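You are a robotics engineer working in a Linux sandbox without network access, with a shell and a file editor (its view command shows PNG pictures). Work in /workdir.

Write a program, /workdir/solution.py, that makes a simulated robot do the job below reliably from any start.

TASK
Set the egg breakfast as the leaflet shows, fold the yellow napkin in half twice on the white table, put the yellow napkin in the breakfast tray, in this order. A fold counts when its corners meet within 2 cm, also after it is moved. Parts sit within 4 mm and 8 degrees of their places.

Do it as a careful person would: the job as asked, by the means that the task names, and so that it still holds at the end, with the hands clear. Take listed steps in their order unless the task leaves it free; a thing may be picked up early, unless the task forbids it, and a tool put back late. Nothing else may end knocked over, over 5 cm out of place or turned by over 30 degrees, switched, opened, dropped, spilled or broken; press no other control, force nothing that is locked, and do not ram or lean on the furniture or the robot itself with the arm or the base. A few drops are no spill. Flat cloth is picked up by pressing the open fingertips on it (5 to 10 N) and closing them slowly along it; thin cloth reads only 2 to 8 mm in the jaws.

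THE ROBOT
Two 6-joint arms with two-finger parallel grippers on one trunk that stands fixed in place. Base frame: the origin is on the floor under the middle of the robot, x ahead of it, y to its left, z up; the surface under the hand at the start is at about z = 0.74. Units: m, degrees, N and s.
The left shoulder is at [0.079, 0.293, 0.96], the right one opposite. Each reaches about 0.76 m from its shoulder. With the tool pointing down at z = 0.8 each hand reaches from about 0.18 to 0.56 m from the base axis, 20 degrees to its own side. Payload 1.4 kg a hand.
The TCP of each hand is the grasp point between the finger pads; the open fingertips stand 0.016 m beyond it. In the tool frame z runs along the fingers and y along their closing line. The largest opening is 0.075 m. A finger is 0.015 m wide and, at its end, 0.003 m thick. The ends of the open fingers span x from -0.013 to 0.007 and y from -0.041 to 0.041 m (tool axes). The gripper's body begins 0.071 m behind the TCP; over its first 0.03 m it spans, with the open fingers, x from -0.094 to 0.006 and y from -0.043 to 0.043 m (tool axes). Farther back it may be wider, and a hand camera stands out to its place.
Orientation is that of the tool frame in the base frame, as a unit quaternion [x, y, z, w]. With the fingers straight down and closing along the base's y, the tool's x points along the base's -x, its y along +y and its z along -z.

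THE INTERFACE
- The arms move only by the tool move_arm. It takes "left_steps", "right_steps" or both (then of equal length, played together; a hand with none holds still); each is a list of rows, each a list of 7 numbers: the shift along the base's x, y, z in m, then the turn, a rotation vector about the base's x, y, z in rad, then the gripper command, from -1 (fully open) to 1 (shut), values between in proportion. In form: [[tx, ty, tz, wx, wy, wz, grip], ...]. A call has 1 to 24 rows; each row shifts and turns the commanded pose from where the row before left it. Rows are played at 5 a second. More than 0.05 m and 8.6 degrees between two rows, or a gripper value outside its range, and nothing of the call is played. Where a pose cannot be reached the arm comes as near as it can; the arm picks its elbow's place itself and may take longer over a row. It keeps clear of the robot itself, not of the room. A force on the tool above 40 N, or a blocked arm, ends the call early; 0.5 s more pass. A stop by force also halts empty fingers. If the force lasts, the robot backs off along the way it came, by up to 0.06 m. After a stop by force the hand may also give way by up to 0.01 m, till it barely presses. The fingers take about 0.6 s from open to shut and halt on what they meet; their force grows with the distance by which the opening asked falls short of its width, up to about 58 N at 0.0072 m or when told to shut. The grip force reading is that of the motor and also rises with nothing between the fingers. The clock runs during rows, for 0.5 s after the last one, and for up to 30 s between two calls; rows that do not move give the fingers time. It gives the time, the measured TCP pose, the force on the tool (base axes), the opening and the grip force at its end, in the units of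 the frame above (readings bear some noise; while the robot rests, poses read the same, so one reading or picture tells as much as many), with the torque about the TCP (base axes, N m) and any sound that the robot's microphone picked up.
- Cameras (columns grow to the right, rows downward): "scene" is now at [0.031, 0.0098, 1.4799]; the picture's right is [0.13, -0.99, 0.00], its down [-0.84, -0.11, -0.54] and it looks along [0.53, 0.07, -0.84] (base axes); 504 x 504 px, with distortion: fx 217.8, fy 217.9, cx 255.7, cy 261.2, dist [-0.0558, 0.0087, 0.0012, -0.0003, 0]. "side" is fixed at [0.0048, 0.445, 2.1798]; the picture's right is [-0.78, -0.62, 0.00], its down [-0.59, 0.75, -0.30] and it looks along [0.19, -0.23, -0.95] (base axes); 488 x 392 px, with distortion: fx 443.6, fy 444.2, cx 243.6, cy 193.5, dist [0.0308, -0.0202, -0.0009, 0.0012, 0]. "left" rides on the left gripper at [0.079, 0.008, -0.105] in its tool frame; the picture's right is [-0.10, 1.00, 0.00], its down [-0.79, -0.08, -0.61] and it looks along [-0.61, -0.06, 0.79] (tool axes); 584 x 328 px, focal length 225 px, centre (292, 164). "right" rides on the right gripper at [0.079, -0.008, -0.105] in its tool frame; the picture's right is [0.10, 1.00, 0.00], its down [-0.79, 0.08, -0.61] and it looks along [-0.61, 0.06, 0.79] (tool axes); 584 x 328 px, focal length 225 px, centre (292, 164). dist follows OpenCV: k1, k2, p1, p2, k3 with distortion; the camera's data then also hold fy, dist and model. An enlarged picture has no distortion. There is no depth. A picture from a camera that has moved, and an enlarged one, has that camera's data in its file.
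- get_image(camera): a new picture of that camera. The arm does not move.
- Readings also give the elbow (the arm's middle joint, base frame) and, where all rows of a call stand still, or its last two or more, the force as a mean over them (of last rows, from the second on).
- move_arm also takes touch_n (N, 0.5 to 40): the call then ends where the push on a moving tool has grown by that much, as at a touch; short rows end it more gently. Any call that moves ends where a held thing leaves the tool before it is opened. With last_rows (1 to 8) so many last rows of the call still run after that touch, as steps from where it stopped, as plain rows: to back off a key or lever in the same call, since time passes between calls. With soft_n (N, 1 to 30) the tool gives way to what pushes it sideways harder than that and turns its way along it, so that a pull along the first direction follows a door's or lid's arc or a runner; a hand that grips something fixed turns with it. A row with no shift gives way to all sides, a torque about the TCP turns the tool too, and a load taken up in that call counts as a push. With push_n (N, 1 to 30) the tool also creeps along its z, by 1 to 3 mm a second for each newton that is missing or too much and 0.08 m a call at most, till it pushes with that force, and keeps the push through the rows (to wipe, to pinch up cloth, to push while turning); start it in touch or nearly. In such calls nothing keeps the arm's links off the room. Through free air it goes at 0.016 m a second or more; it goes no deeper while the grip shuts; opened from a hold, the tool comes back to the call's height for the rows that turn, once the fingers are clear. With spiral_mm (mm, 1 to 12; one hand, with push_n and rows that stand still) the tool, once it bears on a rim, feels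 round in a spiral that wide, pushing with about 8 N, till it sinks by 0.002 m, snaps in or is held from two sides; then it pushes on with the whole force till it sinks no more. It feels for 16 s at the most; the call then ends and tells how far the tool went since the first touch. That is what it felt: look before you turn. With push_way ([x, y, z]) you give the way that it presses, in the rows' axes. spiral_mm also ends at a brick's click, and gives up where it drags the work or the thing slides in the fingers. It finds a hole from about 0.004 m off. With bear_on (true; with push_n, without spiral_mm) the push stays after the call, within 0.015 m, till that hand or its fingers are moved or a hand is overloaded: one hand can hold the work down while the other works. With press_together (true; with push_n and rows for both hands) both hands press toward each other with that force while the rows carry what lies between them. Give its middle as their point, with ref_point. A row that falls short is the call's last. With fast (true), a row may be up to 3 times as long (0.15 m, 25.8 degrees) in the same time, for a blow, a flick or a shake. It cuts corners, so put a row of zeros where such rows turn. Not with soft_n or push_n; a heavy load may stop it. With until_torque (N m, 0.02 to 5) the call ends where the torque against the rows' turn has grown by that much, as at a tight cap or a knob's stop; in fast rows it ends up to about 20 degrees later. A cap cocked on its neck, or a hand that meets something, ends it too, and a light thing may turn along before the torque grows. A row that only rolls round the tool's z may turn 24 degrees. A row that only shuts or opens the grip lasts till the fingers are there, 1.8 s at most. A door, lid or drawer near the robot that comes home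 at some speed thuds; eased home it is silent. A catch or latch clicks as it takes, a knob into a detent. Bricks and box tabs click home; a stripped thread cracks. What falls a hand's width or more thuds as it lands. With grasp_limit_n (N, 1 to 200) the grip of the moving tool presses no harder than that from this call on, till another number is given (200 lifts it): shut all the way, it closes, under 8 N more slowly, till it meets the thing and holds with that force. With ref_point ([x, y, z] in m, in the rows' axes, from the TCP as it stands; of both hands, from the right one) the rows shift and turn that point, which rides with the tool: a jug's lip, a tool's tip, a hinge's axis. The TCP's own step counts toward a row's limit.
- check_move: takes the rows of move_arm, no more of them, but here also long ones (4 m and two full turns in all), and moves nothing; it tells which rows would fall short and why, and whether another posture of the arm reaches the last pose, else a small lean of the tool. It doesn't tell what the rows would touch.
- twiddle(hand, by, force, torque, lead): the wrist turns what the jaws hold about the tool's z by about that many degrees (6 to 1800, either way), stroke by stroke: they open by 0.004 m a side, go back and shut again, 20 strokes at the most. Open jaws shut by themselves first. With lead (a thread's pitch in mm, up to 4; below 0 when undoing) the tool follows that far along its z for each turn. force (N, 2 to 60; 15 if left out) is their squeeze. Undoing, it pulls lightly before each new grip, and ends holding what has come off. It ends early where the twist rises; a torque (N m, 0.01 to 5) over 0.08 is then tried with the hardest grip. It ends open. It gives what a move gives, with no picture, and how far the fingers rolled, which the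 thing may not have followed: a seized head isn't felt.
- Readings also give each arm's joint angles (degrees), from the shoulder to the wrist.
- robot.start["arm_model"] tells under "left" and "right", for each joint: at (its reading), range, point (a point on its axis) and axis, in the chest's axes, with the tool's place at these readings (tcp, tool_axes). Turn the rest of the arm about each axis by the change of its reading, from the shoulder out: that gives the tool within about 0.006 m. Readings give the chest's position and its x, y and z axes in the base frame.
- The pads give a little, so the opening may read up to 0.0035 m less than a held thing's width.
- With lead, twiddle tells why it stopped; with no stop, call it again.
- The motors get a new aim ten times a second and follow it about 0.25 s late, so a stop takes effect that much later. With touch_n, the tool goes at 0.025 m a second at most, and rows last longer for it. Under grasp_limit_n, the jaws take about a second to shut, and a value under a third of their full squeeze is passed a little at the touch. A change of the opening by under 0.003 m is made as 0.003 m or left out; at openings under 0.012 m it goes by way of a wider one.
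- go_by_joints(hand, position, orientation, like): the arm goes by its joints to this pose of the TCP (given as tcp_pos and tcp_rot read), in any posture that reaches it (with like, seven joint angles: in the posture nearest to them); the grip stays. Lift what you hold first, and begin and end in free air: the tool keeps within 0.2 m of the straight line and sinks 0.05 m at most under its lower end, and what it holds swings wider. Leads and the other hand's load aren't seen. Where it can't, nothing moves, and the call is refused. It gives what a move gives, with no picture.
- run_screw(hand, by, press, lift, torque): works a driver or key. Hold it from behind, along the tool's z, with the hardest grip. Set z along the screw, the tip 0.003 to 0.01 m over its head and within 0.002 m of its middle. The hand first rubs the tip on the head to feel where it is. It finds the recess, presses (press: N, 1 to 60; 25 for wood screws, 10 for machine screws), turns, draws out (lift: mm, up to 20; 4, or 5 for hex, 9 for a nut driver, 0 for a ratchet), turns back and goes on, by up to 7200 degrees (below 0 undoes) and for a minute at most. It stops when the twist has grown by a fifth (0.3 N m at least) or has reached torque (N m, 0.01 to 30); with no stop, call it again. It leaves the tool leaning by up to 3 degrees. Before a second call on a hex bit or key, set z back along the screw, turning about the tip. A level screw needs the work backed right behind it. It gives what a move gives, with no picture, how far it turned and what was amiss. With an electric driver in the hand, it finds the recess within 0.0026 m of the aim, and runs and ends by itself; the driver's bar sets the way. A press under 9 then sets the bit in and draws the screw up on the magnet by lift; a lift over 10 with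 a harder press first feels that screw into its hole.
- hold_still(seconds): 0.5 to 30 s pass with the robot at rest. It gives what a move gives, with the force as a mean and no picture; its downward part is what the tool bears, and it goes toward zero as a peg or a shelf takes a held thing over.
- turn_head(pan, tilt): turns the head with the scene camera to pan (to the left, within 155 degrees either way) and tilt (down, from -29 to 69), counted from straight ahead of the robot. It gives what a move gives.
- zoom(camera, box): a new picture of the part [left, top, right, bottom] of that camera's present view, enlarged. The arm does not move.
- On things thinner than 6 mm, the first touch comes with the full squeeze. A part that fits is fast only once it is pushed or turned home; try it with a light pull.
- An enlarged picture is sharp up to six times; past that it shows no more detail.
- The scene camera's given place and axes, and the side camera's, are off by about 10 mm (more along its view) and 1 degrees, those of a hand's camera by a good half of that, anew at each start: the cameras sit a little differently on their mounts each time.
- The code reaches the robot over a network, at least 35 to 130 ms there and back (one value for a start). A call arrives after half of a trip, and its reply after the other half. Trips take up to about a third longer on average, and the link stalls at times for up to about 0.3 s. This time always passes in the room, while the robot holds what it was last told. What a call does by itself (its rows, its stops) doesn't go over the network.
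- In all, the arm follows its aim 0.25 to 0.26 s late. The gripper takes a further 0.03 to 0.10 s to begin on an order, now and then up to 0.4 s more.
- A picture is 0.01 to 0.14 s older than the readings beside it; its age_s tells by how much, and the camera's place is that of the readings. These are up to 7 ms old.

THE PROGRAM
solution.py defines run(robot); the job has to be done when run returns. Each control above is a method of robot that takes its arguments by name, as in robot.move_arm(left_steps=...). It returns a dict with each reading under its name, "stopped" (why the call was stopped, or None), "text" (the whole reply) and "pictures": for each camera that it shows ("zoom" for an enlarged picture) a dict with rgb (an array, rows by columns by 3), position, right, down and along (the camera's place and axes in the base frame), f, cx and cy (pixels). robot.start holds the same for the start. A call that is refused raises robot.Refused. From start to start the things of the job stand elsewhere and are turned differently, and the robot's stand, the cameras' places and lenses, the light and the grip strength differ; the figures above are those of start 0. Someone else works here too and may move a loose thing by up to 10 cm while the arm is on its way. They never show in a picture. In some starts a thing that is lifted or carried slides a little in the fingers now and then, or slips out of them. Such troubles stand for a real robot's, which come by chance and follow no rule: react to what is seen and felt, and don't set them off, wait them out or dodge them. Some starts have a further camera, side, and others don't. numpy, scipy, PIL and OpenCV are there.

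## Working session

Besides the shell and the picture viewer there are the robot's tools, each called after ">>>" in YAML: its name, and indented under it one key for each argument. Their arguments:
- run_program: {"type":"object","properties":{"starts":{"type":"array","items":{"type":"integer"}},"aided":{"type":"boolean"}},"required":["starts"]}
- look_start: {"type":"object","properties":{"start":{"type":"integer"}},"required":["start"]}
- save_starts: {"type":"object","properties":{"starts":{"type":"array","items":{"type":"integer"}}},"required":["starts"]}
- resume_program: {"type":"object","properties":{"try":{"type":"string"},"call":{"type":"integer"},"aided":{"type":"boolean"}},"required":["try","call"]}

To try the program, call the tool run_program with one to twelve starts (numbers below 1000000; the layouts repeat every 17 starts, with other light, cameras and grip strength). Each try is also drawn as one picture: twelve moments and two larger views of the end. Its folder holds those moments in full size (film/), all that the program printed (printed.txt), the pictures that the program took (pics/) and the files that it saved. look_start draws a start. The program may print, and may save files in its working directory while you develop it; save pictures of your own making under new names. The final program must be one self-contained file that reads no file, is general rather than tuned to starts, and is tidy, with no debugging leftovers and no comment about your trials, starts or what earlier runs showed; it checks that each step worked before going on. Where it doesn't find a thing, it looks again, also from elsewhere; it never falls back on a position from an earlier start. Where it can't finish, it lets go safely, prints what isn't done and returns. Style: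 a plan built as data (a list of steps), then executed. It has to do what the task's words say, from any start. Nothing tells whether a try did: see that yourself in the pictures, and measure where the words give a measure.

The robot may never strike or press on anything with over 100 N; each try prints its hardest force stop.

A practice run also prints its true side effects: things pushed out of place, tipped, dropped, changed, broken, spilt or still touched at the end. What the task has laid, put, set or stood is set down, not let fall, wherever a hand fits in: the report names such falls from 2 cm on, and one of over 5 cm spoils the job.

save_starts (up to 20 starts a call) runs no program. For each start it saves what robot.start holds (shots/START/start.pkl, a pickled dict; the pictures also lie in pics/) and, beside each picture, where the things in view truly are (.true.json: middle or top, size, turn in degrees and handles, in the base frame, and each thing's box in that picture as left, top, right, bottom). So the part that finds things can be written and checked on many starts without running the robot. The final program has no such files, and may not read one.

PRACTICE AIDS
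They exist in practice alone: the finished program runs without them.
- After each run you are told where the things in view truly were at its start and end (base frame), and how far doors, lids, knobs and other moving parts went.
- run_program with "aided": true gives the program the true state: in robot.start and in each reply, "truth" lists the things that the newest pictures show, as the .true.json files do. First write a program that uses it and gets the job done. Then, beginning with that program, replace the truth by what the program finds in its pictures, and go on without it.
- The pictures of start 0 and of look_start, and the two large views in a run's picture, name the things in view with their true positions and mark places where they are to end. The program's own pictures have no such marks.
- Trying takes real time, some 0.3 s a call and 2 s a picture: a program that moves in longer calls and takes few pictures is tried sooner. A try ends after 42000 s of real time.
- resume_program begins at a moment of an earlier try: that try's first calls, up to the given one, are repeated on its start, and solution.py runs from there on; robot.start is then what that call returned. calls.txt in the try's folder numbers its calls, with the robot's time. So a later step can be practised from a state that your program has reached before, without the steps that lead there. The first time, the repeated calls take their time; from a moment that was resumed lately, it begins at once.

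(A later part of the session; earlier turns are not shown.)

```bash
cd /workdir; cat src/p9c*.py
```

```text
# ---------------------------------------------------------------- folding the napkin

def swerve(levers, paths):
    """How far the flat napkin turns as a fingertip draws it along each of some paths.

    Points are complex numbers, and the levers run from the napkin's middle to the fingertip.
    """
    turns, gyration = 0, 0.135
    for step in np.diff(paths, axis=0):
        turns = turns + (np.conj(levers * np.exp(1j * turns)) * step).imag / (gyration ** 2 + np.abs(levers) ** 2)
    return turns


def complex_of(point):
    return point[0] + 1j * point[1]


class Bite:
    """How a corner is drawn over the table's left edge and gripped there (mm).

    These are the cloth's thickness, how far the corner juts out, and how far from the near hem the fingers take it.
    The drawing finger, which points that far below level (degrees), presses `ahead` of the near hem and `inward` along it.
    """

    def __init__(self, thickness, overhang, tail, ahead, inward, pitch=32, gain=1.0):
        self.thickness, self.overhang, self.tail = thickness * MM, overhang * MM, tail * MM
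        self.ahead, self.inward, self.pitch, self.gain = ahead * MM, inward * MM, pitch, gain

    def spot(self, corner, along):
        return on_table(corner + self.ahead * np.cross(along, Z) - self.inward * along, self.thickness)


SHEET, STRIP, PACKET = Bite(2, 25, 21, 60, 52, gain=1.07), Bite(4, 26, 26, 55, 50), Bite(8, 34, 12, 48, 48, pitch=40)


class Folder:
    """Folds the napkin and lays it in the tray.

    Cloth is taken by its faces: the left hand grips what has been drawn over the table's left edge, and the right hand
    grips the hem that the left hand has raised.  Corners are counted anticlockwise from the far right one.
    """
    SAIL = unit([0.145, 0.11, 0.275])

    def __init__(self, cell):
        self.cell, self.body, self.belief, self.hands = cell, cell.body, cell.belief, Hands(cell)
        self.left, self.right = self.body.arms
        self.width, self.length, self.yaw = 0.0, 0.0, 90 * DEG

    # ---- seeing

    def outline(self, arm=None, height=MM, around=None):
        """The napkin as a hand or, with no arm, the head sees it; the head looks to the left of the tray by default."""
        if arm:
            return Outline(self.belief.look(arm, around), self.cell.whites[arm.side], height)
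        y = self.belief.tray[1, 3]
        picture = self.belief.look(None, box(0.18, 0.75, y + 0.08, y + 0.62) if around is None else around)
        for arm in self.body.arms:
            for centre, radius in zip(*arm.spheres(arm.pose, arm.gap)):
                picture.block(np.tile(centre, (3, 1)), radius * picture.scale(centre))
        return Outline(picture, self.cell.whites['scene'], height)

    def survey(self, height=MM, yaw=0.0):
        """The napkin's outline and corners, seen with the arms out of the way, and with the head turned if need be."""
        self.cell.park(*self.body.arms)
        for pan in (None, 25, 0):
            if pan is not None:
                self.body.turn_head(pan, 57)
            with suppress(Trouble):
                outline = self.outline(None, height, None if pan is None else box(0.18, 0.8, -0.3, 0.65))
                return outline, outline.square(yaw)
        raise Trouble('the napkin is not to be seen')

    def measure(self):
        """The corners of the flat napkin, of which the tray may hide the first."""
        corners = self.survey()[1]
        corners[0] = corners[1] + corners[3] - corners[2]
        width, length = map(norm, sides(corners))
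        if abs(norm(corners[2] - corners[0]) - norm(corners[3] - corners[1])) > 0.06 or min(width, length) < 0.3:
            raise Trouble('the napkin does not lie flat')
        self.width, self.length = max(self.width, width), max(self.length, length)
        return corners

    def strip(self):
        return self.folded(self.width, self.length / 2, 2 * MM)

    def packet(self):
        return self.folded(self.width / 2, self.length / 2, 3 * MM, self.yaw)

    def folded(self, width, length, height, yaw=0.0):
        """The corners of the napkin, which should have been folded to about this size."""
        corners = self.survey(height, yaw)[1]
        if np.abs(np.linalg.norm(sides(corners), axis=1) - [width, length]).max() > 0.045:
            raise Trouble('the fold has not come out square')
        return corners

    def corner(self, arm, near, ways, reach, height=2 * MM):
        """A corner on the table as a hand or the head sees it, or where it is expected if it is hidden."""
        with suppress(Trouble):
            return on_table(self.outline(arm, height).corner(near, ways, reach))
        return near

    def jutting(self, near, along, bite):
        """The corner by the table's edge as if it didn't droop, seen from the left hand straight above the edge."""
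        arm, edge = self.left, self.cell.left
        above = on_table(near) + np.array([36 - 90 * max(along[0], 0), -14, 57]) * MM
        self.cell.travel({arm: self.hands.posture(arm, above, slanted(-47, 40), (15, 25, 10))}, {arm: 0})
        outline = self.outline(arm, bite.thickness / 2)
        (x, y), close = outline.points[:, :2].T, outline.around(near, 0.07)
        hem = outline.outermost(close & (np.abs(y - min(edge, near[1]) + 13 * MM) < 9 * MM), np.cross(Z, along))
        tip = outline.outermost(close & (np.abs(x - hem[0] - 0.02) < 0.02), Y)
        return on_table(hem + along * (tip[1] + 0.08 * max(tip[1] - edge, 0) - hem[1]) / along[1])

    def holds(self, arm):
        return 0.3 * MM < arm.gap < 14 * MM

    def insist(self, *arms):
        if not all(map(self.holds, arms)):
            raise Trouble('the napkin has slipped out')

    # ---- moving it over the table

    def free(self):
        """Draws the napkin out from under the tray if that stands on it, while the right hand lifts the tray's rim."""
        for _ in range(3):
            corners = self.measure()
            hem = corners[0] + np.linspace(0, 1, 30)[:, None] * (corners[3] - corners[0])
            gap = (np.abs(apply(inv(self.belief.tray), hem)[:, :2]) - TRAY.HALF).max(1).min()
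            if gap > 3 * MM:
                return
            rim, spot = self.lift_rim(), on_table(corners.mean(0) + 0.11 * Y, SHEET.thickness)
            try:
                self.haul([spot, spot + (18 * MM - gap) * Y])
            finally:
                self.lower_rim(rim)
            self.cell.find_tray()
        raise Trouble('the tray stands on the napkin')

    def lift_rim(self):
        """Tips the tray a little by its left wall.  Returns the tool's pose for setting it down."""
        arm, tray, opening = self.right, self.belief.tray, 35 * MM
        out = tray[:3, 0] * np.sign(tray[1, 0])
        ahead = np.cross(out, Z)
        rim = tray[:3, 3] + (TRAY.HALF[0] - TRAY.WALL / 2) * out - 0.01 * ahead + 11 * MM * Z
        T = self.hands.posture(arm, rim, pointing(heading(ahead), 20 * DEG), (5, 40, 2), [0.06 * Z], opening=opening, room=2 * MM)
        self.cell.travel({arm: shifted(T, 0.06 * Z)}, {arm: opening})
        self.body.move({arm: arm.line(shifted(T, 0.025 * Z), 0.07)}, rest=1)
        self.body.settle({arm: arm.target}, MM, 2)
        self.body.move({arm: arm.line(T, 0.05)}, rest=1)
        self.body.grip(arm, 0, 4)
        self.body.grip(arm, 0, 2)
        if abs(arm.gap - TRAY.WALL) < 6 * MM:
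            tipped = nudge(np.r_[0, 0, 0, 3.6 * DEG * ahead], tray[:3, 3] - TRAY.HALF[0] * out) @ T
            self.body.move({arm: arm.line(tipped, 0.04)}, rest=2, free=False, pushes=[2 * Z])
        return T

    def lower_rim(self, T):
        arm = self.right
        self.body.move({arm: arm.line(T, 0.04)}, rest=1, free=False)
        self.body.grip(arm, 35 * MM, 3)
        self.body.move({arm: arm.line(shifted(T, 0.06 * Z), 0.07)}, free=False)
        self.cell.park(*self.body.arms)

    def haul(self, points):
        wish = pointing(heading(points[len(points) // 2] - self.left.base))
        self.hands.drag(self.left, points, wish, (25, 15, 60), 7)

    @property
    def nearest(self):
        """How near to the robot the left hand can grip at the table's edge."""
        return 0.345 if self.cell.left < 0.388 else 0.325

    def bring(self):
        """Draws the flat napkin to where both hands can take its near hem.  Returns its corners."""
        for attempt in range(4):
            corners = self.measure()
            spot = complex_of(SHEET.spot(corners[2], unit(sides(corners)[0])))
            path = spot + np.linspace(0, 1j, 12) * (self.cell.left + SHEET.overhang - corners[2, 1]) / SHEET.gain
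            later = path[-1] + (complex_of(corners.T) - spot) * np.exp(1j * swerve(spot - complex_of(corners.mean(0)), path))
            misses = [(self.nearest - later[2].real) / (6 * MM), (0.316 - later[3].real) / (6 * MM), (later[2].real - 0.38) / 0.02,
                      abs(np.angle(later[1] - later[2]) + 3 * DEG) / (7 * DEG)]
            course = self.course(corners)
            if max(misses) < 1 + 0.8 * attempt or norm(course[-1] - course[0]) < 8 * MM:
                return corners
            self.haul(course)
        raise Trouble('the napkin cannot be brought within reach')

    def course(self, corners):
        """The fingertip's way that brings the flat napkin beside the table's edge, and turns it square as it trails."""
        corner, left, far = map(complex_of, (corners[2], *sides(corners)))
        u, v, bulge = (grid.ravel() for grid in np.meshgrid(*[np.linspace(0.1, 0.9, 12)] * 2, np.linspace(-0.16, 0.16, 5)))
        spots, levers = corner - u * left + v * far, (0.5 - u) * left + (v - 0.5) * far
        goal = np.clip(corner.real, self.nearest, 0.36) + 1j * (self.cell.left - 0.02)
        shares, turns = np.linspace(0, 1, 25)[:, None], 4 * DEG - np.angle(far)
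        for _ in range(2):
            ways = goal + (spots - corner) * np.exp(1j * turns) - spots
            paths = spots + shares * ways * (1 + 4j * bulge * (1 - shares))
            turns = swerve(levers, paths)
        lacks = [np.abs(turns + np.angle(far) - 4 * DEG) / (4 * DEG), np.abs(bulge) / 0.12,
                 (paths.imag.max(0) - self.cell.left + 0.023) / 0.002, (max(self.cell.near + 0.03, 0.265) - paths.real.min(0)) / 0.005,
                 (0.07 - (np.conj(levers) * ways).real / np.abs(ways)) / 0.05,
                 (np.abs(paths - complex_of(self.left.base)).max(0) - 0.5) / 0.04]
        best = paths[::4, (np.maximum(lacks, 0) ** 2).sum(0).argmin()]
        return [np.array([point.real, point.imag, TABLE + SHEET.thickness]) for point in best]

    # ---- taking it at the table's edge

    def by_edge(self, x):
        """Gives the open left hand's pose at the table's edge, for a height of the lower fingertip and a share of the way out."""
        point, out = np.array([x, self.cell.left + 9 * MM, TABLE + 6 * MM]), np.array([-0.03, 0.05, 0])
        R = self.hands.posture(self.left, point, slanted(-47, 27), (15, 25, 10), [out - 0.015 * Z, out + 0.06 * Z], opening=OPEN)[:3, :3]
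        return lambda height, share=0.0: opened(held_at(on_table(point + share * out, height), R, END), OPEN)

    def reach_under(self, at, height):
        """Brings the open left hand down beside the table, and near to its edge."""
        arm = self.left
        self.cell.travel({arm: at(0.03, 1)}, {arm: OPEN})
        self.body.move(through({arm: [arm.target, at(height, 1), at(height, 0.4)]}, 0.08), rest=1)
        self.body.settle({arm: arm.target}, 2 * MM, 1)

    def find_edges(self):
        """Sees where the table ends beside the napkin, and has the left hand feel exactly where that is."""
        outline, corners = self.survey()
        start, white = on_table(corners[2] + 0.02 * X - 0.02 * Y), self.cell.whites['scene']
        self.cell.left = table_edge(outline.picture, white, start, Y, 0.35 * X)
        self.cell.near = -table_edge(outline.picture, white, start, -X, -0.35 * Y)
        self.cell.backdrop.pose[0, 3] = max(self.cell.backdrop.pose[0, 3], corners[:, 0].max() + 0.02)
        arm, at = self.left, self.by_edge(self.nearest + 0.035)
        self.reach_under(at, -0.02)
        spot = self.hands.touch(arm, at(-0.02), Y, self.cell.left, 3, 8 * MM)
        felt = apply(arm.pose, spot)[1]
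        self.cell.left = np.clip(self.cell.left, felt - 15 * MM, felt + 5 * MM)
        self.belief.feel(arm, spot, Y, self.cell.left)
        self.body.move(through({arm: [arm.pose, at(-0.02, 1), at(0.03, 1)]}, 0.08), free=False)

    def present(self, corner, along, bite):
        """Draws the cloth until a corner juts over the table's edge, and returns where that corner is.

        The near hem runs `along` to the corner.
        """
        for attempt in range(5):
            lack = self.cell.left + bite.overhang - corner[1]
            if abs(lack) > (4 + attempt) * MM:
                spot = bite.spot(corner, along)
                points = [spot, spot + lack / bite.gain * Y]
                corner = corner + bite.gain * self.hands.drag(self.left, points, slanted(-48, bite.pitch), (15, 25, 10), 4.5)
            elif attempt:
                return corner
            corner = self.jutting(corner, along, bite)
        raise Trouble("the napkin cannot be drawn over the table's edge")

    def grip(self, corner, bite):
        """Raises the lower finger under the jutting cloth, and shuts the upper one on it.  Tells whether that holds it."""
        arm, at, low = self.left, self.by_edge(corner[0] + bite.tail), -bite.overhang - 8 * MM
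        self.reach_under(at, low)
        for gap in np.array([5, 10, 15]) * MM:
            under = against(at(low), OPEN, Y, self.cell.left + gap)
            up = shifted(under, (6 * MM - low) * Z)
            self.body.move({arm: arm.line(under, 0.05) + [under] + arm.line(up, 0.05, under)}, rest=1, free=False)
            if up[2, 3] - arm.pose[2, 3] < 14 * MM:
                openings, shut = np.linspace(OPEN, 0, 7), opened(shifted(up, 2 * MM * Z), -OPEN)
                self.body.move({arm: [opened(shut, opening) for opening in openings[1:]]}, {arm: openings}, rest=3, free=False)
                if self.holds(arm):
                    return True
                break
        self.body.grip(arm, 0.05, 2)
        self.hands.draw({arm: [0.03 * Y, 0.045 * Y + 0.08 * Z]})
        return False

    def take(self, find, bite):
        """Takes the cloth with the left hand by the third of the corners that `find` gives.  Returns where they all lay then."""
        for _ in range(3):
            corners = on_table(find())
            with suppress(Trouble):
                corner = self.present(corners[2], unit(corners[2] - corners[3]), bite)
                if self.grip(corner, bite):
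                    return corners + corner - corners[2]
        raise Trouble('the napkin cannot be gripped')

    # ---- the first fold

    def fold_once(self):
        """Hangs the napkin from its near corners, lays its free half out towards the robot, and brings the held half back on it."""
< truncated lines 285-301 >
...le(self, corner):
        """Grips the rising hem with the right hand, and returns about how far from its corner."""
        arm, opening, wish = self.right, 0.07, slanted(heading(self.SAIL) / DEG + 3, 36, 0)
        for up in np.array([42, 58, 74]) * MM:
            self.cell.park(arm)
            corner = self.corner(None, corner, (level(-140 * DEG),), 0.06)
            point = corner + np.array([8.2, 29.5, 33]) * MM + (up - 45 * MM) * self.SAIL + 13 * MM * wish[:, 2]
            T = self.hands.posture(arm, point, wish, (10, 10, 8), [-0.05 * wish[:, 2]], opening=opening)
            before = shifted(T, -0.05 * T[:3, 2])
            with suppress(Trouble):
                self.cell.travel({arm: before}, {arm: opening})
                self.body.settle({arm: before}, 1.5 * MM, 2)
                self.body.move({arm: arm.line(T, 0.05)}, rest=1, free=False)
                self.body.play({arm: [arm.aim] * 6}, {arm: [0.05, 0.03, 0.015, 0]}, grasp_limit_n=200)
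                if self.holds(arm):
                    return up - 5 * MM
                self.body.grip(arm, opening, 2)
                self.body.move({arm: arm.line(before, 0.06)}, free=False)
        raise Trouble("the napkin's second corner cannot be gripped")

    # ---- the second fold

    def fold_again(self):
        """Turns the strip's left end over, and lays it on the right end."""
        arm, spot = self.left, on_table(self.strip()[3] + 0.045 * X + 0.03 * Y, STRIP.thickness)

        def wish(ahead, turned):
            return rot((36 + 109 * turned) * DEG * ahead) @ slanted(-45, 0), (15, 20, 25)

        touched, q = self.hands.probe(arm, spot, *wish(X, 1))
        corner, other = self.take(self.strip, STRIP)[2:]
        other = self.corner(None, other, (-X, -Y), 0.06)
        along, start = unit(corner - other), on_table(fingertips(arm.pose))
        ahead = np.cross(along, Z)
        hold = (start - corner) @ ahead * ahead - (start - corner) @ along * along
        span = norm(other + hold - start)
        self.belief.feel(arm, touched, Z, spot[2], q)

        def key(back, height, turned):
            return {arm: (other + hold + 4 * MM * ahead + (back - 4 * MM) * along + height * Z, *wish(ahead, turned))}

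        def sight(reach):
            return self.corner(arm, other, (-ahead, -along), reach, 3 * MM)

        other = other + 2 * MM * ahead - 5 * MM * along
        way = [key(0.97 * span, 0.04, 0.1), key(0.78 * span, 0.112, 0.3), key(0.48 * span, 0.172, 0.55)]
        for _ in range(2):
            self.hands.glide(way + [key(0.085, 0.158, 0.68), key(0.046, 0.123, 0.8)], 0.085, rest=1)
            self.insist(arm)
            other = sight(0.04)
            self.hands.glide([key(0.02, 0.074, 0.95)], 0.07, rest=1)
            other = sight(0.035)
            self.hands.glide([key(0.006, 0.04, 1)], 0.06, rest=1)
            before, other = other, sight(0.03)
            if norm(other - before) < 7 * MM:
                break
            other = other + (other - before) / 2
            way = [key(0.025, 0.08, 0.95), key(0.05, 0.13, 0.8)]
        self.hands.glide([key(0.001, 0.026, 1), key(0, 0.016, 1)], 0.04, rest=1)
        out = unit(-along - 0.35 * ahead)
        self.body.play({arm: [arm.aim] * 3}, {arm: [12 * MM]})
        self.hands.draw({arm: [0.01 * out + 0.004 * Z, 0.046 * out + 0.008 * Z, 0.052 * out + 0.06 * Z]})
        self.tidy(self.packet()[2], unit(ahead + along))

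    def tidy(self, tip, inward, floor=0.0):
        """Strokes the packet's loose corners flat, gathers them edge by edge, and pats them down."""
        arm, other = sorted(self.body.arms, key=lambda arm: norm(arm.base - tip))
        ways, opening = [rot(turn * DEG * Z) @ inward for turn in (45, -45)], 46 * MM

        def above(offset, wish, leeway, opening=0.0, reach=0.025):
            T = self.hands.posture(arm, on_table(tip + offset, floor), wish, leeway, [0.06 * Z], opening=opening, room=4 * MM)
            self.cell.travel({arm: shifted(T, 0.06 * Z)}, {arm: opening})
            seen = self.corner(arm, tip, (-ways[0], -ways[1]), reach, floor + 2 * MM)
            return seen, shifted(T, flat(seen - tip))

        self.cell.park(other)
        upright = pointing(heading(tip - arm.base))
        tip, T = above(0.03 * inward, upright, (12, 12, 60), reach=0.045)
        self.smooth(arm, shifted(T, -0.014 * inward + 3 * MM * Z), inward)
        for (way, along), inset in ((ways, 17 * MM), (ways, 6 * MM), (ways[::-1], 6 * MM)):
            line = unit(way + 0.17 * along)
            wish = max((pointing(heading(side * np.cross(Z, line))) for side in (1, -1)), key=lambda R: R[:, 0] @ (arm.base - tip))
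            tip, T = above(inset * along - 5 * MM * way + opening / 2 * line, rot(3 * DEG * np.cross(line, Z)) @ wish, (3, 8, 8), opening)
            self.gather(arm, T)
        tip, T = above(8 * MM * inward, upright, (12, 12, 60))
        self.pat(arm, shifted(T, 3 * MM * Z))

    def smooth(self, arm, T, inward):
        """Strokes the layers at a corner flat, from within."""
        self.body.move(through({arm: [arm.target, shifted(T, 0.035 * inward + 0.03 * Z), shifted(T, 0.012 * Z)]}, 0.06), free=False)
        self.hands.touch(arm, T, Z, fingertips(T)[2], 3)
        self.hands.rise(arm)

    def gather(self, arm, T):
        """Slides the layers with one fingertip against the other, which stands beside their edge."""
        self.hands.press(arm, T, 6)
        self.body.play({arm: [arm.aim] * 6}, {arm: arm.opening - np.array([4, 9, 14, 19]) * MM})
        self.hands.rise(arm)

    def pat(self, arm, T):
        self.hands.press(arm, T, 3)
        self.hands.rise(arm)

    # ---- into the tray

    def turn_packet(self):
        """Turns the packet until its loose corners point over the table's edge.  Returns its corners, those third."""
        goal = -20 * DEG
        for attempt in range(4):
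            corners = self.packet()
            lack = goal - heading(corners[0] - corners[2]) - 45 * DEG
            if abs(lack) < (15 + 5 * attempt) * DEG:
                return corners
            middle, lever = on_table(corners.mean(0), PACKET.thickness), unit(corners[2] - corners[0])
            self.hands.wheel(self.left, middle + 0.055 * lever, middle - 0.082 * lever, lack)
            self.yaw = goal
        raise Trouble('the folded napkin cannot be turned')

    def put_in_tray(self):
        """Lifts the packet by its four loose corners, and lays it on the tray's bed from the opposite corner on."""
        corners, arm, tray = self.take(self.turn_packet, PACKET), self.left, self.belief.tray
        start, way, diagonal = fingertips(arm.target), unit(corners[0] - corners[2]), np.hypot(self.width, self.length) / 2
        hang, skew = diagonal - (start - corners[2]) @ way, wrap(heading(arm.target[:3, 2]) - heading(way)) / DEG
        across = level(wrap(4 * heading(tray[:3, 0])) / 4 - 45 * DEG)
        far = apply(tray, TRAY.BED) + (diagonal / 2 + 0.004) * across

        def key(point, way, pitch=45):
            return {arm: (point, rot(heading(way) * Z) @ rot(pitch * DEG * Y) @ slanted(skew, 0), (40, 12, 15))}

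        def over(back, height, pitch=45):
            return key(far - back * across + height * Z, across, pitch)

        self.hands.glide([key(start + out * way + up * Z, way, pitch) for out, up, pitch in
                          ((0.005, 0.04, 32), (0.04, 0.125, 42), (0.1, hang + 0.005, 45), (0.12, hang + 0.05, 45))], 0.09, rest=2)
        self.insist(arm)
        back = next((back for back in np.arange(0.004, 0.07, 0.005) if arm.margin(held_at(
            far - back * across + (hang + 0.03) * Z, slanted(heading(far - arm.base) / DEG, 12), END)) > 6 * DEG), 0.07)
        halfway = on_table((start + 0.12 * way + far - back * across) / 2, hang + 0.055)
        self.hands.glide([key(halfway, way + across), over(back, hang + 0.03)], 0.12, rest=3)
        self.hands.glide([over(back, hang - 0.005), over(max(back + 0.025, 0.042), hang - 0.035), over(0.102, hang - 0.095),
                          over(hang - 0.06, 0.07, 38), over(hang - 0.026, 0.04, 31), over(hang - 0.015, 0.026, 28)], 0.06, rest=1)
        self.insist(arm)
        self.body.move({arm: [opened(arm.target, opening * MM) for opening in (4, 8, 8)]}, {arm: [18 * MM]}, free=False)
        self.hands.draw({arm: [-0.012 * across + 0.006 * Z, -0.03 * across + 0.016 * Z, -0.04 * across + 0.07 * Z]})
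        self.tidy(far - (diagonal - 0.012) * across, across, TRAY.FLOOR)

    def check_tray(self):
        """Looks whether the folded napkin lies within the tray's bed."""
        self.cell.park(*self.body.arms)
        tray = self.belief.tray
        outline = self.outline(None, 0.015, apply(tray, box(-0.17, 0.17, -0.22, 0.15, 0, 0.02)))
        if np.abs(apply(inv(tray), outline.points) - TRAY.BED)[:, :2].max() > TRAY.HALF[0] + 0.015:
            raise Trouble('the napkin does not lie within the tray')

    def let_go(self):
        """Lowers what the hands still hold to the table, lets go of it and clears the hands away."""
        arms = [arm for arm in self.body.arms if arm.opening == 0 and self.holds(arm)]
        with suppress(Trouble):
            if arms:
                self.hands.draw({arm: [min(0, TABLE + 0.03 - fingertips(arm.target)[2]) * Z] for arm in arms})
                self.hands.open(arms, 0.03)
                self.hands.draw({arm: [0.06 * Z - 0.04 * arm.target[:3, 2]] for arm in arms})
        self.cell.park(*self.body.arms)


class Drape:
    """The first fold, from when both hands hold the near hem, each some way in from its corner.

    Places count from the middle of the lane's near end: `ahead` along it, and `left` across it.
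    """

    def __init__(self, folder, insets, tail):
        self.folder, self.hands, self.insets = folder, folder.hands, insets
        self.arms = left, right = folder.body.arms
        self.tails = {left: tail + 9 * MM, right: 22 * MM}
        edge, tray = folder.cell.left, apply(folder.belief.tray, TRAY.HALF[0] * np.array([X, -X]))[:, 1].max()
        self.yaw, self.back = (4 * DEG, 0.068) if edge > 0.448 else (0.0, 0.088)
        self.ahead, self.left = level(self.yaw), level(self.yaw + np.pi / 2)
        middle = np.array([0.365, np.clip(tray + folder.width / 2 + 0.04, edge - 0.195, edge - 0.178), TABLE])
        self.corners = {arm: middle + arm.sign * folder.width / 2 * self.left for arm in self.arms}
        self.hem = unit(fingertips(left.target) - fingertips(right.target))
        self.skew = np.arcsin(self.hem @ right.target[:3, 2]) / DEG + 4

    def key(self, ahead, height, pitches, landing=False):
        """The held corners that far ahead of the lower ones and above them, with the hands pitched down by so many degrees."""
        left, right = self.arms
        wishes = {left: (rot(pitches[0] * DEG * Y) @ slanted(-48, 27), (15, 20, 25)),
                  right: (rot(pitches[1] * DEG * Y) @ slanted(self.skew, 0), (45, 6, 20))}
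        return {arm: (self.corners[arm] + (ahead + self.tails[arm]) * self.ahead + (height + (0.03 - self.tails[arm]) / 2) * Z
                      - arm.sign * (self.insets[arm] - (1 + 3.5 * landing) * MM) * self.left, rot(self.yaw * Z) @ wish, leeway)
                for arm, (wish, leeway) in wishes.items()}

    def hang(self, height):
        """Lifts the napkin clear of the table, keeping the hem just slack."""
        left, right = self.arms
        top = self.key(-self.back, height, (36, 25))
        starts, ends = (np.array(points) for points in ([fingertips(arm.target) for arm in self.arms], [top[arm][0] for arm in self.arms]))
        keys = []
        for share, up in ((0.12, 0.16), (0.35, 0.42), (0.6, 0.68), (0.82, 0.88)):
            hem = rot(share * between(self.hem, self.left)) @ self.hem
            middle = starts.mean(0) + [share * up, share, up] * (ends - starts).mean(0)
            half = ((1 - share) * norm(starts[0] - starts[1]) + share * norm(ends[0] - ends[1]) - 6 * MM) / 2
            ahead = unit(np.cross(hem, Z))
            frame = np.c_[ahead, hem, np.cross(ahead, hem)] @ rot((90 - 65 * share) * DEG * Y)
            keys.append({left: (middle + half * hem, blend(left.target, pose(rotation=top[left][1]), share)[:3, :3], top[left][2]),
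                         right: (middle - half * hem, frame @ slanted(self.skew, 0), top[right][2])})
        self.hands.glide(keys + [top], 0.11, rest=3)
        self.folder.insist(*self.arms)

    def see_inset(self, arm):
        """Sees how far the hanging napkin sticks out beside the fingers, on their camera's side."""
        with suppress(Trouble):
            x, y, _ = self.folder.outline(arm).in_tool(arm.pose, 12 * MM).T
            seen = x[(np.abs(y - 2 * MM) < 0.01) & (x < 0.1)].max(initial=0) - 6 * MM
            self.insets[arm] = np.clip(seen, self.insets[arm] - 0.012, self.insets[arm] + 0.012)

    def see_hem(self):
        """Sees where the lower corners have come to lie.  The right arm may hide its own."""
        left, right = self.arms
        with suppress(Trouble):
            outline = self.folder.outline(None, 2 * MM)
            self.corners[left] = on_table(outline.corner(self.corners[left], (-self.ahead, self.left), 0.07))
            way = (self.corners[right] - self.corners[left]) @ self.left * self.left
            self.corners[right] = on_table(outline.hem_end(self.corners[left], way, -self.ahead))
            self.corners[right] = on_table(outline.corner(self.corners[right], (-self.ahead, -self.left), 0.04))

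    def sight(self, reach):
        """Has each hand see the corner under it."""
        for arm in self.arms:
            self.corners[arm] = self.folder.corner(arm, self.corners[arm], (-self.ahead, arm.sign * self.left), reach, 3 * MM)

    def fold(self):
        (left, right), key, glide = self.arms, self.key, self.hands.glide
        hang = self.folder.length - 0.02
        self.hang(hang + 0.02)
        self.see_inset(right)
        glide([key(0.015 - self.back, hang - 0.008, (36, 25)), key(0.02, hang - 0.026, (40, 25)),
               key(0.07, hang - 0.052, (40, 23)), key(0.11, hang - 0.082, (40, 20)), key(0.143, 0.22, (40, 18))], 0.08)
        self.see_hem()
        glide([key(self.folder.length / 2 - 0.022, 0.18, (40, 15))], 0.07)
        self.see_hem()
        glide([key(0.102, 0.168, (36, 15)), key(0.037, 0.117, (25, 22)), key(0.012, 0.07, (14, 28))], 0.07, rest=1)
        self.folder.insist(*self.arms)
        self.sight(0.04)
        glide([key(0.004, 0.043, (4, 31), True)], 0.05, rest=1)
        self.sight(0.02)
        glide([key(0, 0.024, (0, 31), True), key(0, 0.015, (0, 31), True)], 0.04, rest=1)
        self.release()

    def release(self):
        """Draws the fingers out from the corners."""
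        left, right = self.arms
        for arm, up in ((right, 0.011), (left, 0.008)):
            self.hands.open([arm], 18 * MM)
            out = -unit(flat(arm.target[:3, 2]))
            self.hands.draw({arm: [0.034 * out + up * Z, 0.048 * out + 2 * up * Z, 0.052 * out + 0.06 * Z]})
```

```bash
cd /workdir; sed -n 283,303p src/p9c*.py; cat src/p9a*.py src/p9b*.py
```

```text
    def fold_once(self):
        """Hangs the napkin from its near corners, lays its free half out towards the robot, and brings the held half back on it."""
        corner, other = self.take(self.bring, SHEET)[2:]
        other = self.corner(None, other, (-X, -Y), 0.08)
        along, hold = unit(corner - other), flat(fingertips(self.left.pose) - corner)
        insets, tail = {self.left: -hold @ along}, hold @ np.cross(along, Z)
        self.raise_hem(other, insets[self.left])
        insets[self.right] = self.straddle(other)
        Drape(self, insets, tail).fold()

    def raise_hem(self, corner, inset):
        """Lifts the left hand until the near hem rises steeply from its other corner."""
        arm, start = self.left, fingertips(self.left.pose)
        way = corner + (max(self.width, self.length) - inset) * self.SAIL - start
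        self.hands.glide([{arm: (start + [across, across, up] * way, slanted(-48, 27 + 28 * up), (15, 20, 25))}
                          for across, up in ((0.06, 0.25), (0.4, 0.7), (1, 1))], 0.09, rest=2)
        self.insist(arm)

    def straddle(self, corner):
        """Grips the rising hem with the right hand, and returns about how far from its corner."""
        arm, opening, wish = self.right, 0.07, slanted(heading(self.SAIL) / DEG + 3, 36, 0)

# ---------------------------------------------------------------- seeing the napkin and the table's edges

class Outline:
    """The napkin's silhouette in a picture, laid on the level plane at some height over the table.

    Its points are `open` where nothing borders on them that might hide more of the napkin.
    """

    def __init__(self, picture, white, height):
        mask = (is_yellow(picture.channels - white) & (picture.blocked == 0)).astype(np.uint8)
        mask = cv2.morphologyEx(mask, cv2.MORPH_OPEN, np.ones((2, 2)))
        mask = cv2.morphologyEx(mask, cv2.MORPH_CLOSE, np.ones((9, 9)))
        contours = cv2.findContours(mask, cv2.RETR_EXTERNAL, cv2.CHAIN_APPROX_NONE)[0]
        least = 150 + 0.05 * max(map(cv2.contourArea, contours), default=0)
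        contours = [contour[:, 0] for contour in contours if cv2.contourArea(contour) > least]
        if not contours:
            raise Trouble('the napkin is not to be seen')
        self.picture, self.pixels = picture, np.vstack(contours) - 0.5
        self.points = picture.onto(self.pixels, TABLE + height)
        self.open = picture.shows(self.pixels[:, None] + 4 * np.array([[1, 0], [0, 1], [-1, 0], [0, -1]]), 0).all(1)

    def around(self, point, reach):
        return np.linalg.norm(self.points[:, :2] - point[:2], axis=1) < reach

    def outermost(self, among, way):
        """The point, among some, that lies farthest in a direction."""
        index = np.where(among, self.points @ way, -np.inf).argmax()
        if not (among & self.open)[index]:
            raise Trouble("the napkin's hem is not to be seen")
        return self.points[index]

    def corner(self, near, ways, reach):
        """The corner that bounds all layers in two directions, within reach of where it is expected."""
        tip = self.outermost(self.around(near, reach), sum(ways))
        offsets = self.points[self.around(tip, 14 * MM)] - tip
        if (offsets @ sum(ways)).max() > 0:
            raise Trouble("the napkin's corner is not where it should be")
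        return tip + sum((offsets @ way).max() * way for way in ways)

    def hem_end(self, corner, way, outward):
        """Where the hem ends that runs from a corner about that way, judged by as much of it as is seen."""
        points, along = [corner], unit(way)
        for share in np.arange(0.3, 1, 0.08):
            offsets = self.points - corner - share * way
            with suppress(Trouble):
                points.append(self.outermost((np.abs(offsets @ along) < 6 * MM) & (np.abs(offsets @ outward) < 0.06 * share + 0.01), outward))
        offsets = np.array(points[-5:]) - corner
        return corner + way + outward * (np.polyval(np.polyfit(offsets @ along, offsets @ outward, 1), norm(way)) if len(points) > 2 else 0)

    def square(self, yaw=0.0):
        """The corners of a rectangular outline, anticlockwise from the one on the far right when facing about yaw."""
        (x, y), _, angle = cv2.minAreaRect(self.points[:, :2].astype(np.float32))
        yaw += wrap(4 * (angle * DEG - yaw)) / 4
        ways = [level(yaw + k * np.pi / 2) for k in range(-1, 4)]
        return np.array([self.corner(np.array([x, y]), pair, 1.0) for pair in zip(ways, ways[1:])])

    def in_tool(self, T, depth):
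        """The outline in the frame of a tool at T, laid on the plane that lies so far along the fingers."""
        eye = apply(inv(T), self.picture.eye)
        rays = np.c_[(self.pixels - self.picture.centre) / self.picture.f, np.ones(len(self.pixels))]
        rays = rays @ (inv(T) @ self.picture.pose)[:3, :3].T
        return eye + rays * (depth - eye[2]) / rays[:, 2:]


def sides(corners):
    """The ways along a rectangle's near hem to the left and along its left hem away from the robot, at full length."""
    return (corners[1] + corners[2] - corners[0] - corners[3]) / 2, (corners[0] + corners[1] - corners[2] - corners[3]) / 2


def table_edge(picture, white, start, way, along):
    """How far along `way` the white table ends, looking from the line that runs `along` from a point on it."""
    steps = np.arange(-0.02, 0.25, 0.5 * MM)
    points = lattice(start + np.linspace(0, 1, 80)[:, None] * along, steps[:, None] * way)
    pixels = picture.project(points).reshape(80, -1, 2)
    tint = cv2.GaussianBlur(sample(picture.channels, pixels) - white, (0, 0), 2)
    drop = (tint[:, :-8, 0] - tint[:, 8:, 0]) * picture.shows(pixels[:, 8:]) * (tint[:, :-8, 1] < 0.3) * (tint[:, 8:, 1] < 0.4)
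    drop = np.clip(drop, -0.4, 0.4).mean(0)
    begin = np.argmax(drop >= min(0.12, drop.max()))
    return float(start @ way + steps[4 + begin + drop[begin:begin + 16].argmax()])


# ---------------------------------------------------------------- moves for handling cloth

END = np.array([1, 0, 16]) * MM
END_CORNERS = np.array([[6, 0, 16], [-5, 0, 16], [-13, 0, 8]]) * MM


def flat(v):
    return np.asarray(v) * [1, 1, 0]


def on_table(point, height=0.0):
    return flat(point) + (TABLE + height) * Z


def fingertips(T):
    return apply(T, END)


def slanted(yaw, pitch, roll=-90):
    """A tool rotation that points to a heading and that far below level, by default with one finger over the other (degrees)."""
    return pointing(yaw * DEG, (90 - pitch) * DEG) @ rot(roll * DEG * Z)


def opened(T, opening):
    """The pose in which the lower finger stays where it is at T when the shut hand opens."""
    return shifted(T, np.sign(T[2, 1]) * T[:3, 1] * opening / 2)


def leading(T, gap, normal):
    """The fingertips' corner that first meets a face with this normal; at an upright face, that of the lower finger."""
    corners = lattice(END_CORNERS, np.outer([gap / 2, gap / 2 + 3 * MM, -gap / 2, -gap / 2 - 3 * MM], Y))
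    if normal[2] == 0:
        corners = corners[apply(T, corners)[:, 2] < fingertips(T)[2]]
    return corners[(apply(T, corners) @ normal).argmin()]


def against(T, gap, normal, offset):
    """The pose, shifted along the normal, in which the fingertips just meet the plane with that normal and offset."""
    return shifted(T, (offset - apply(T, leading(T, gap, normal)) @ normal) * normal)


def through(keys, speed):
    """For each arm a path that eases its fingertips through its key poses, in step with the other's."""
    tips = {arm: [T @ pose(END) for T in poses] for arm, poses in keys.items()}
    lengths = np.max([[max(norm((B - A)[:3, 3]), 0.14 * norm(rotvec(B @ inv(A)))) for A, B in zip(poses, poses[1:])]
                      for poses in tips.values()], axis=0)
    marks = np.r_[0, np.cumsum(lengths + 1e-6)]
    places = np.interp(eased(marks[-1], speed) * marks[-1], marks, np.arange(len(marks))) * (1 - 1e-9)
    return {arm: [blend(poses[int(u)], poses[int(u) + 1], u % 1) @ pose(-END) for u in places] for arm, poses in tips.items()}


class Hands:
    """Moves of the fingertips, in which the wrists give way as far as reach and room demand."""
    TURNS = np.array([v for v in lattice(*(np.outer([0, 1, -1], axis) for axis in (X, Y, Z))) if 0 < np.abs(v).sum() < 3])

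    def __init__(self, cell):
        self.cell, self.body = cell, cell.body

    def crowding(self, arm, T, opening=4 * MM, others=(), room=8 * MM):
        """The cost of a pose for coming near the joints' limits, the robot's body, the things or the other arm."""
        lacks = [(7 * DEG - arm.margin(T)) / (1.5 * DEG), (12 * MM - arm.guard(T)) / (3 * MM),
                 (room - self.cell.clearance(arm, T, opening, touching=True)) / (2 * MM),
                 (35 * MM - self.cell.apart({**dict(others), arm: T}, opening)) / (8 * MM)]
        return (np.maximum(lacks, 0) ** 2).sum()

    def posture(self, arm, point, wish, leeway=(15, 15, 15), also=(), start=None, **needs):
        """The pose with the fingertips at a point that keeps nearest to a wished rotation.

        The leeway is in degrees about the tool's axes.  The pose has to be possible `also` when shifted by some offsets.
        """
        def cost(x):
            T = held_at(point, wish @ rot(x), END)
            return ((x / np.radians(leeway)) ** 2).sum() + sum(self.crowding(arm, shifted(T, by), **needs) for by in (0, *also))

        starts = [np.zeros(3)] + ([] if start is None else [rotvec(wish.T @ start[:3, :3])])
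        best, x = min(((cost(x), x) for x in starts), key=first)
        turns, step = unit(self.TURNS), 12 * DEG
        while step > DEG and best > 0:
            for k, turn in enumerate(turns):
                value = cost(x + step * turn)
                if value < best - 1e-3:
                    best, x, turns = value, x + step * turn, np.roll(turns, -k, 0)
                    break
            else:
                step /= 2
        return held_at(point, wish @ rot(x), END)

    def glide(self, keys, speed, rest=0, opening=4 * MM):
        """Takes fingertips through keys, each of which gives some arms a point, a wished rotation and its leeway."""
        poses = {arm: [arm.target] for arm in keys[0]}
        for key in keys:
            for arm, wanted in key.items():
                latest = {other: path[-1] for other, path in poses.items()}
                poses[arm].append(self.posture(arm, *wanted, start=latest[arm], others=latest, opening=opening))
        if self.body.move(through(poses, speed), rest=rest, free=False)['stopped']:
            raise Trouble('a hand has met something')

    def draw(self, ways, speed=0.05):
        """Takes each of some hands through offsets from where it is, without turning it."""
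        keys = [{arm: (fingertips(arm.target) + by, arm.target[:3, :3]) for arm, by in zip(ways, offsets)}
                for offsets in zip(*ways.values())]
        self.glide(keys, speed, opening=max(arm.opening for arm in ways))

    def open(self, arms, opening):
        """Opens hands by raising the upper finger."""
        self.body.move({arm: [opened(arm.target, share * opening) for share in (0.5, 1, 1)] for arm in arms},
                       {arm: [opening] for arm in arms}, free=False)

    def touch(self, arm, T, normal, offset, force=5, margin=0.0):
        """Feels, near the pose T and from a margin before it, for a face of the table.  Returns the tool's spot that meets it."""
        T, push, share = against(T, arm.opening, normal, offset), -force * normal, 0
        for depth in np.arange(MM - margin, 20 * MM, 8 * MM):
            path = arm.line(shifted(T, -depth * normal), 0.035)
            shares = [share] * len(path) + ([1, 1] if share else [0.33, 0.66, 1, 1, 1])
            self.body.move({arm: path}, rest=len(shares) - len(path), free=False, pushes=np.outer(shares, push))
            unhindered, share = arm.true(arm.goal + arm.give(arm.goal, push), arm.errors), 1
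            if (fingertips(arm.pose) - fingertips(unhindered)) @ normal > 4.5 * MM:
                return leading(arm.pose, arm.opening, normal)
        raise Trouble('the table is not to be felt')

    def probe(self, arm, point, wish, leeway):
        """Feels for the top at a point, in about the wished posture.  Returns the tool's spot and the motor angles at the touch."""
        T = self.posture(arm, point, wish, leeway, [0.07 * Z], room=14 * MM)
        self.cell.travel({arm: shifted(T, 0.07 * Z)}, {arm: 0})
        self.body.move({arm: arm.line(shifted(T, 0.03 * Z), 0.07)}, rest=1)
        touched = self.touch(arm, T, Z, point[2], 4, 12 * MM), arm.q
        self.body.move({arm: arm.line(shifted(T, 0.07 * Z), 0.07, arm.pose)}, free=False)
        return touched

    def press(self, arm, T, force):
        """Lowers the fingertips from above a pose until they press on what lies there.  Returns the tool's spot that does."""
        low = shifted(T, 0.025 * Z)
        self.body.move({arm: arm.line(low, 0.07)}, rest=1)
        self.body.settle({arm: low}, 1.5 * MM, 2)
        return self.touch(arm, T, Z, fingertips(T)[2], force)

    def rise(self, arm):
        self.body.move({arm: arm.line(shifted(arm.pose, 0.06 * Z), 0.06, arm.pose)}, free=False)

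    def stroke(self, arm, keys, force):
        """Presses the shut fingertips on cloth and slides them through key poses.  Returns how far they have gone."""
        height = fingertips(keys[0])[2]
        self.cell.travel({arm: shifted(keys[0], 0.065 * Z)}, {arm: 0})
        self.cell.belief.feel(arm, self.press(arm, keys[0], 5), Z, height)
        start = fingertips(arm.pose)
        path = [against(shifted(T, start - fingertips(keys[0])), 0, Z, height) for T in through({arm: keys}, 0.06)[arm]]
        steps = flat(np.diff([start, *map(fingertips, path)], axis=0))
        pushes = force * (0.25 * steps / np.maximum(np.linalg.norm(steps, axis=1, keepdims=True), MM) - Z)
        self.body.move({arm: path}, rest=2, free=False, pushes=pushes)
        end = fingertips(arm.pose)
        top = self.posture(arm, end + 0.055 * Z, keys[-1][:3, :3])
        self.body.move({arm: [held_at(end + 0.055 * share * Z, blend(keys[-1], top, share ** 2)[:3, :3], END)
                              for share in (0.02, 0.08, 0.2, 0.45, 0.8, 1)]}, free=False)
        return flat(end - start)

    def drag(self, arm, points, wish, leeway, force):
        """Draws cloth along with the shut fingers, through points on its top.  Returns how far they have gone."""
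        needs = dict(also=[0.06 * Z + 0.012 * unit(flat(points[-1] - arm.base))], room=12 * MM)
        start = self.posture(arm, points[0], wish, leeway, **needs)
        end = self.posture(arm, points[-1], start[:3, :3], **needs)
        start = self.posture(arm, points[0], end[:3, :3], **needs)
        points = [*points[:-1], points[-1] + 2 * MM * unit(points[-1] - points[-2])]
        keys = [held_at(point, blend(start, end, k / (len(points) - 1))[:3, :3], END) for k, point in enumerate(points)]
        return self.stroke(arm, keys, force)

    def wheel(self, arm, point, pivot, angle):
        """Turns cloth about a pivot, with the shut fingers pressed on a point of its top and turning along."""
        shares, options = np.linspace(0, 1, 7), []
        points = [np.minimum(pivot + rot(share * angle * Z) @ (point - pivot), [2, self.cell.left - 0.03, 2]) for share in shares]
        for swing in (0, 15, -15, 30):
            middle = heading(points[3] - arm.base) + swing * DEG
            keys = [self.posture(arm, point, pointing(middle + (share - 0.5) * angle), (8, 25, 1), [0.05 * Z], room=12 * MM)
                    for point, share in zip(points, shares)]
            options.append((sum(self.crowding(arm, T, room=12 * MM) + 3 * (1 + T[2, 2]) for T in keys), keys))
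            if options[-1][0] < 2:
                break
        self.stroke(arm, min(options, key=first)[1], 4.5)
```

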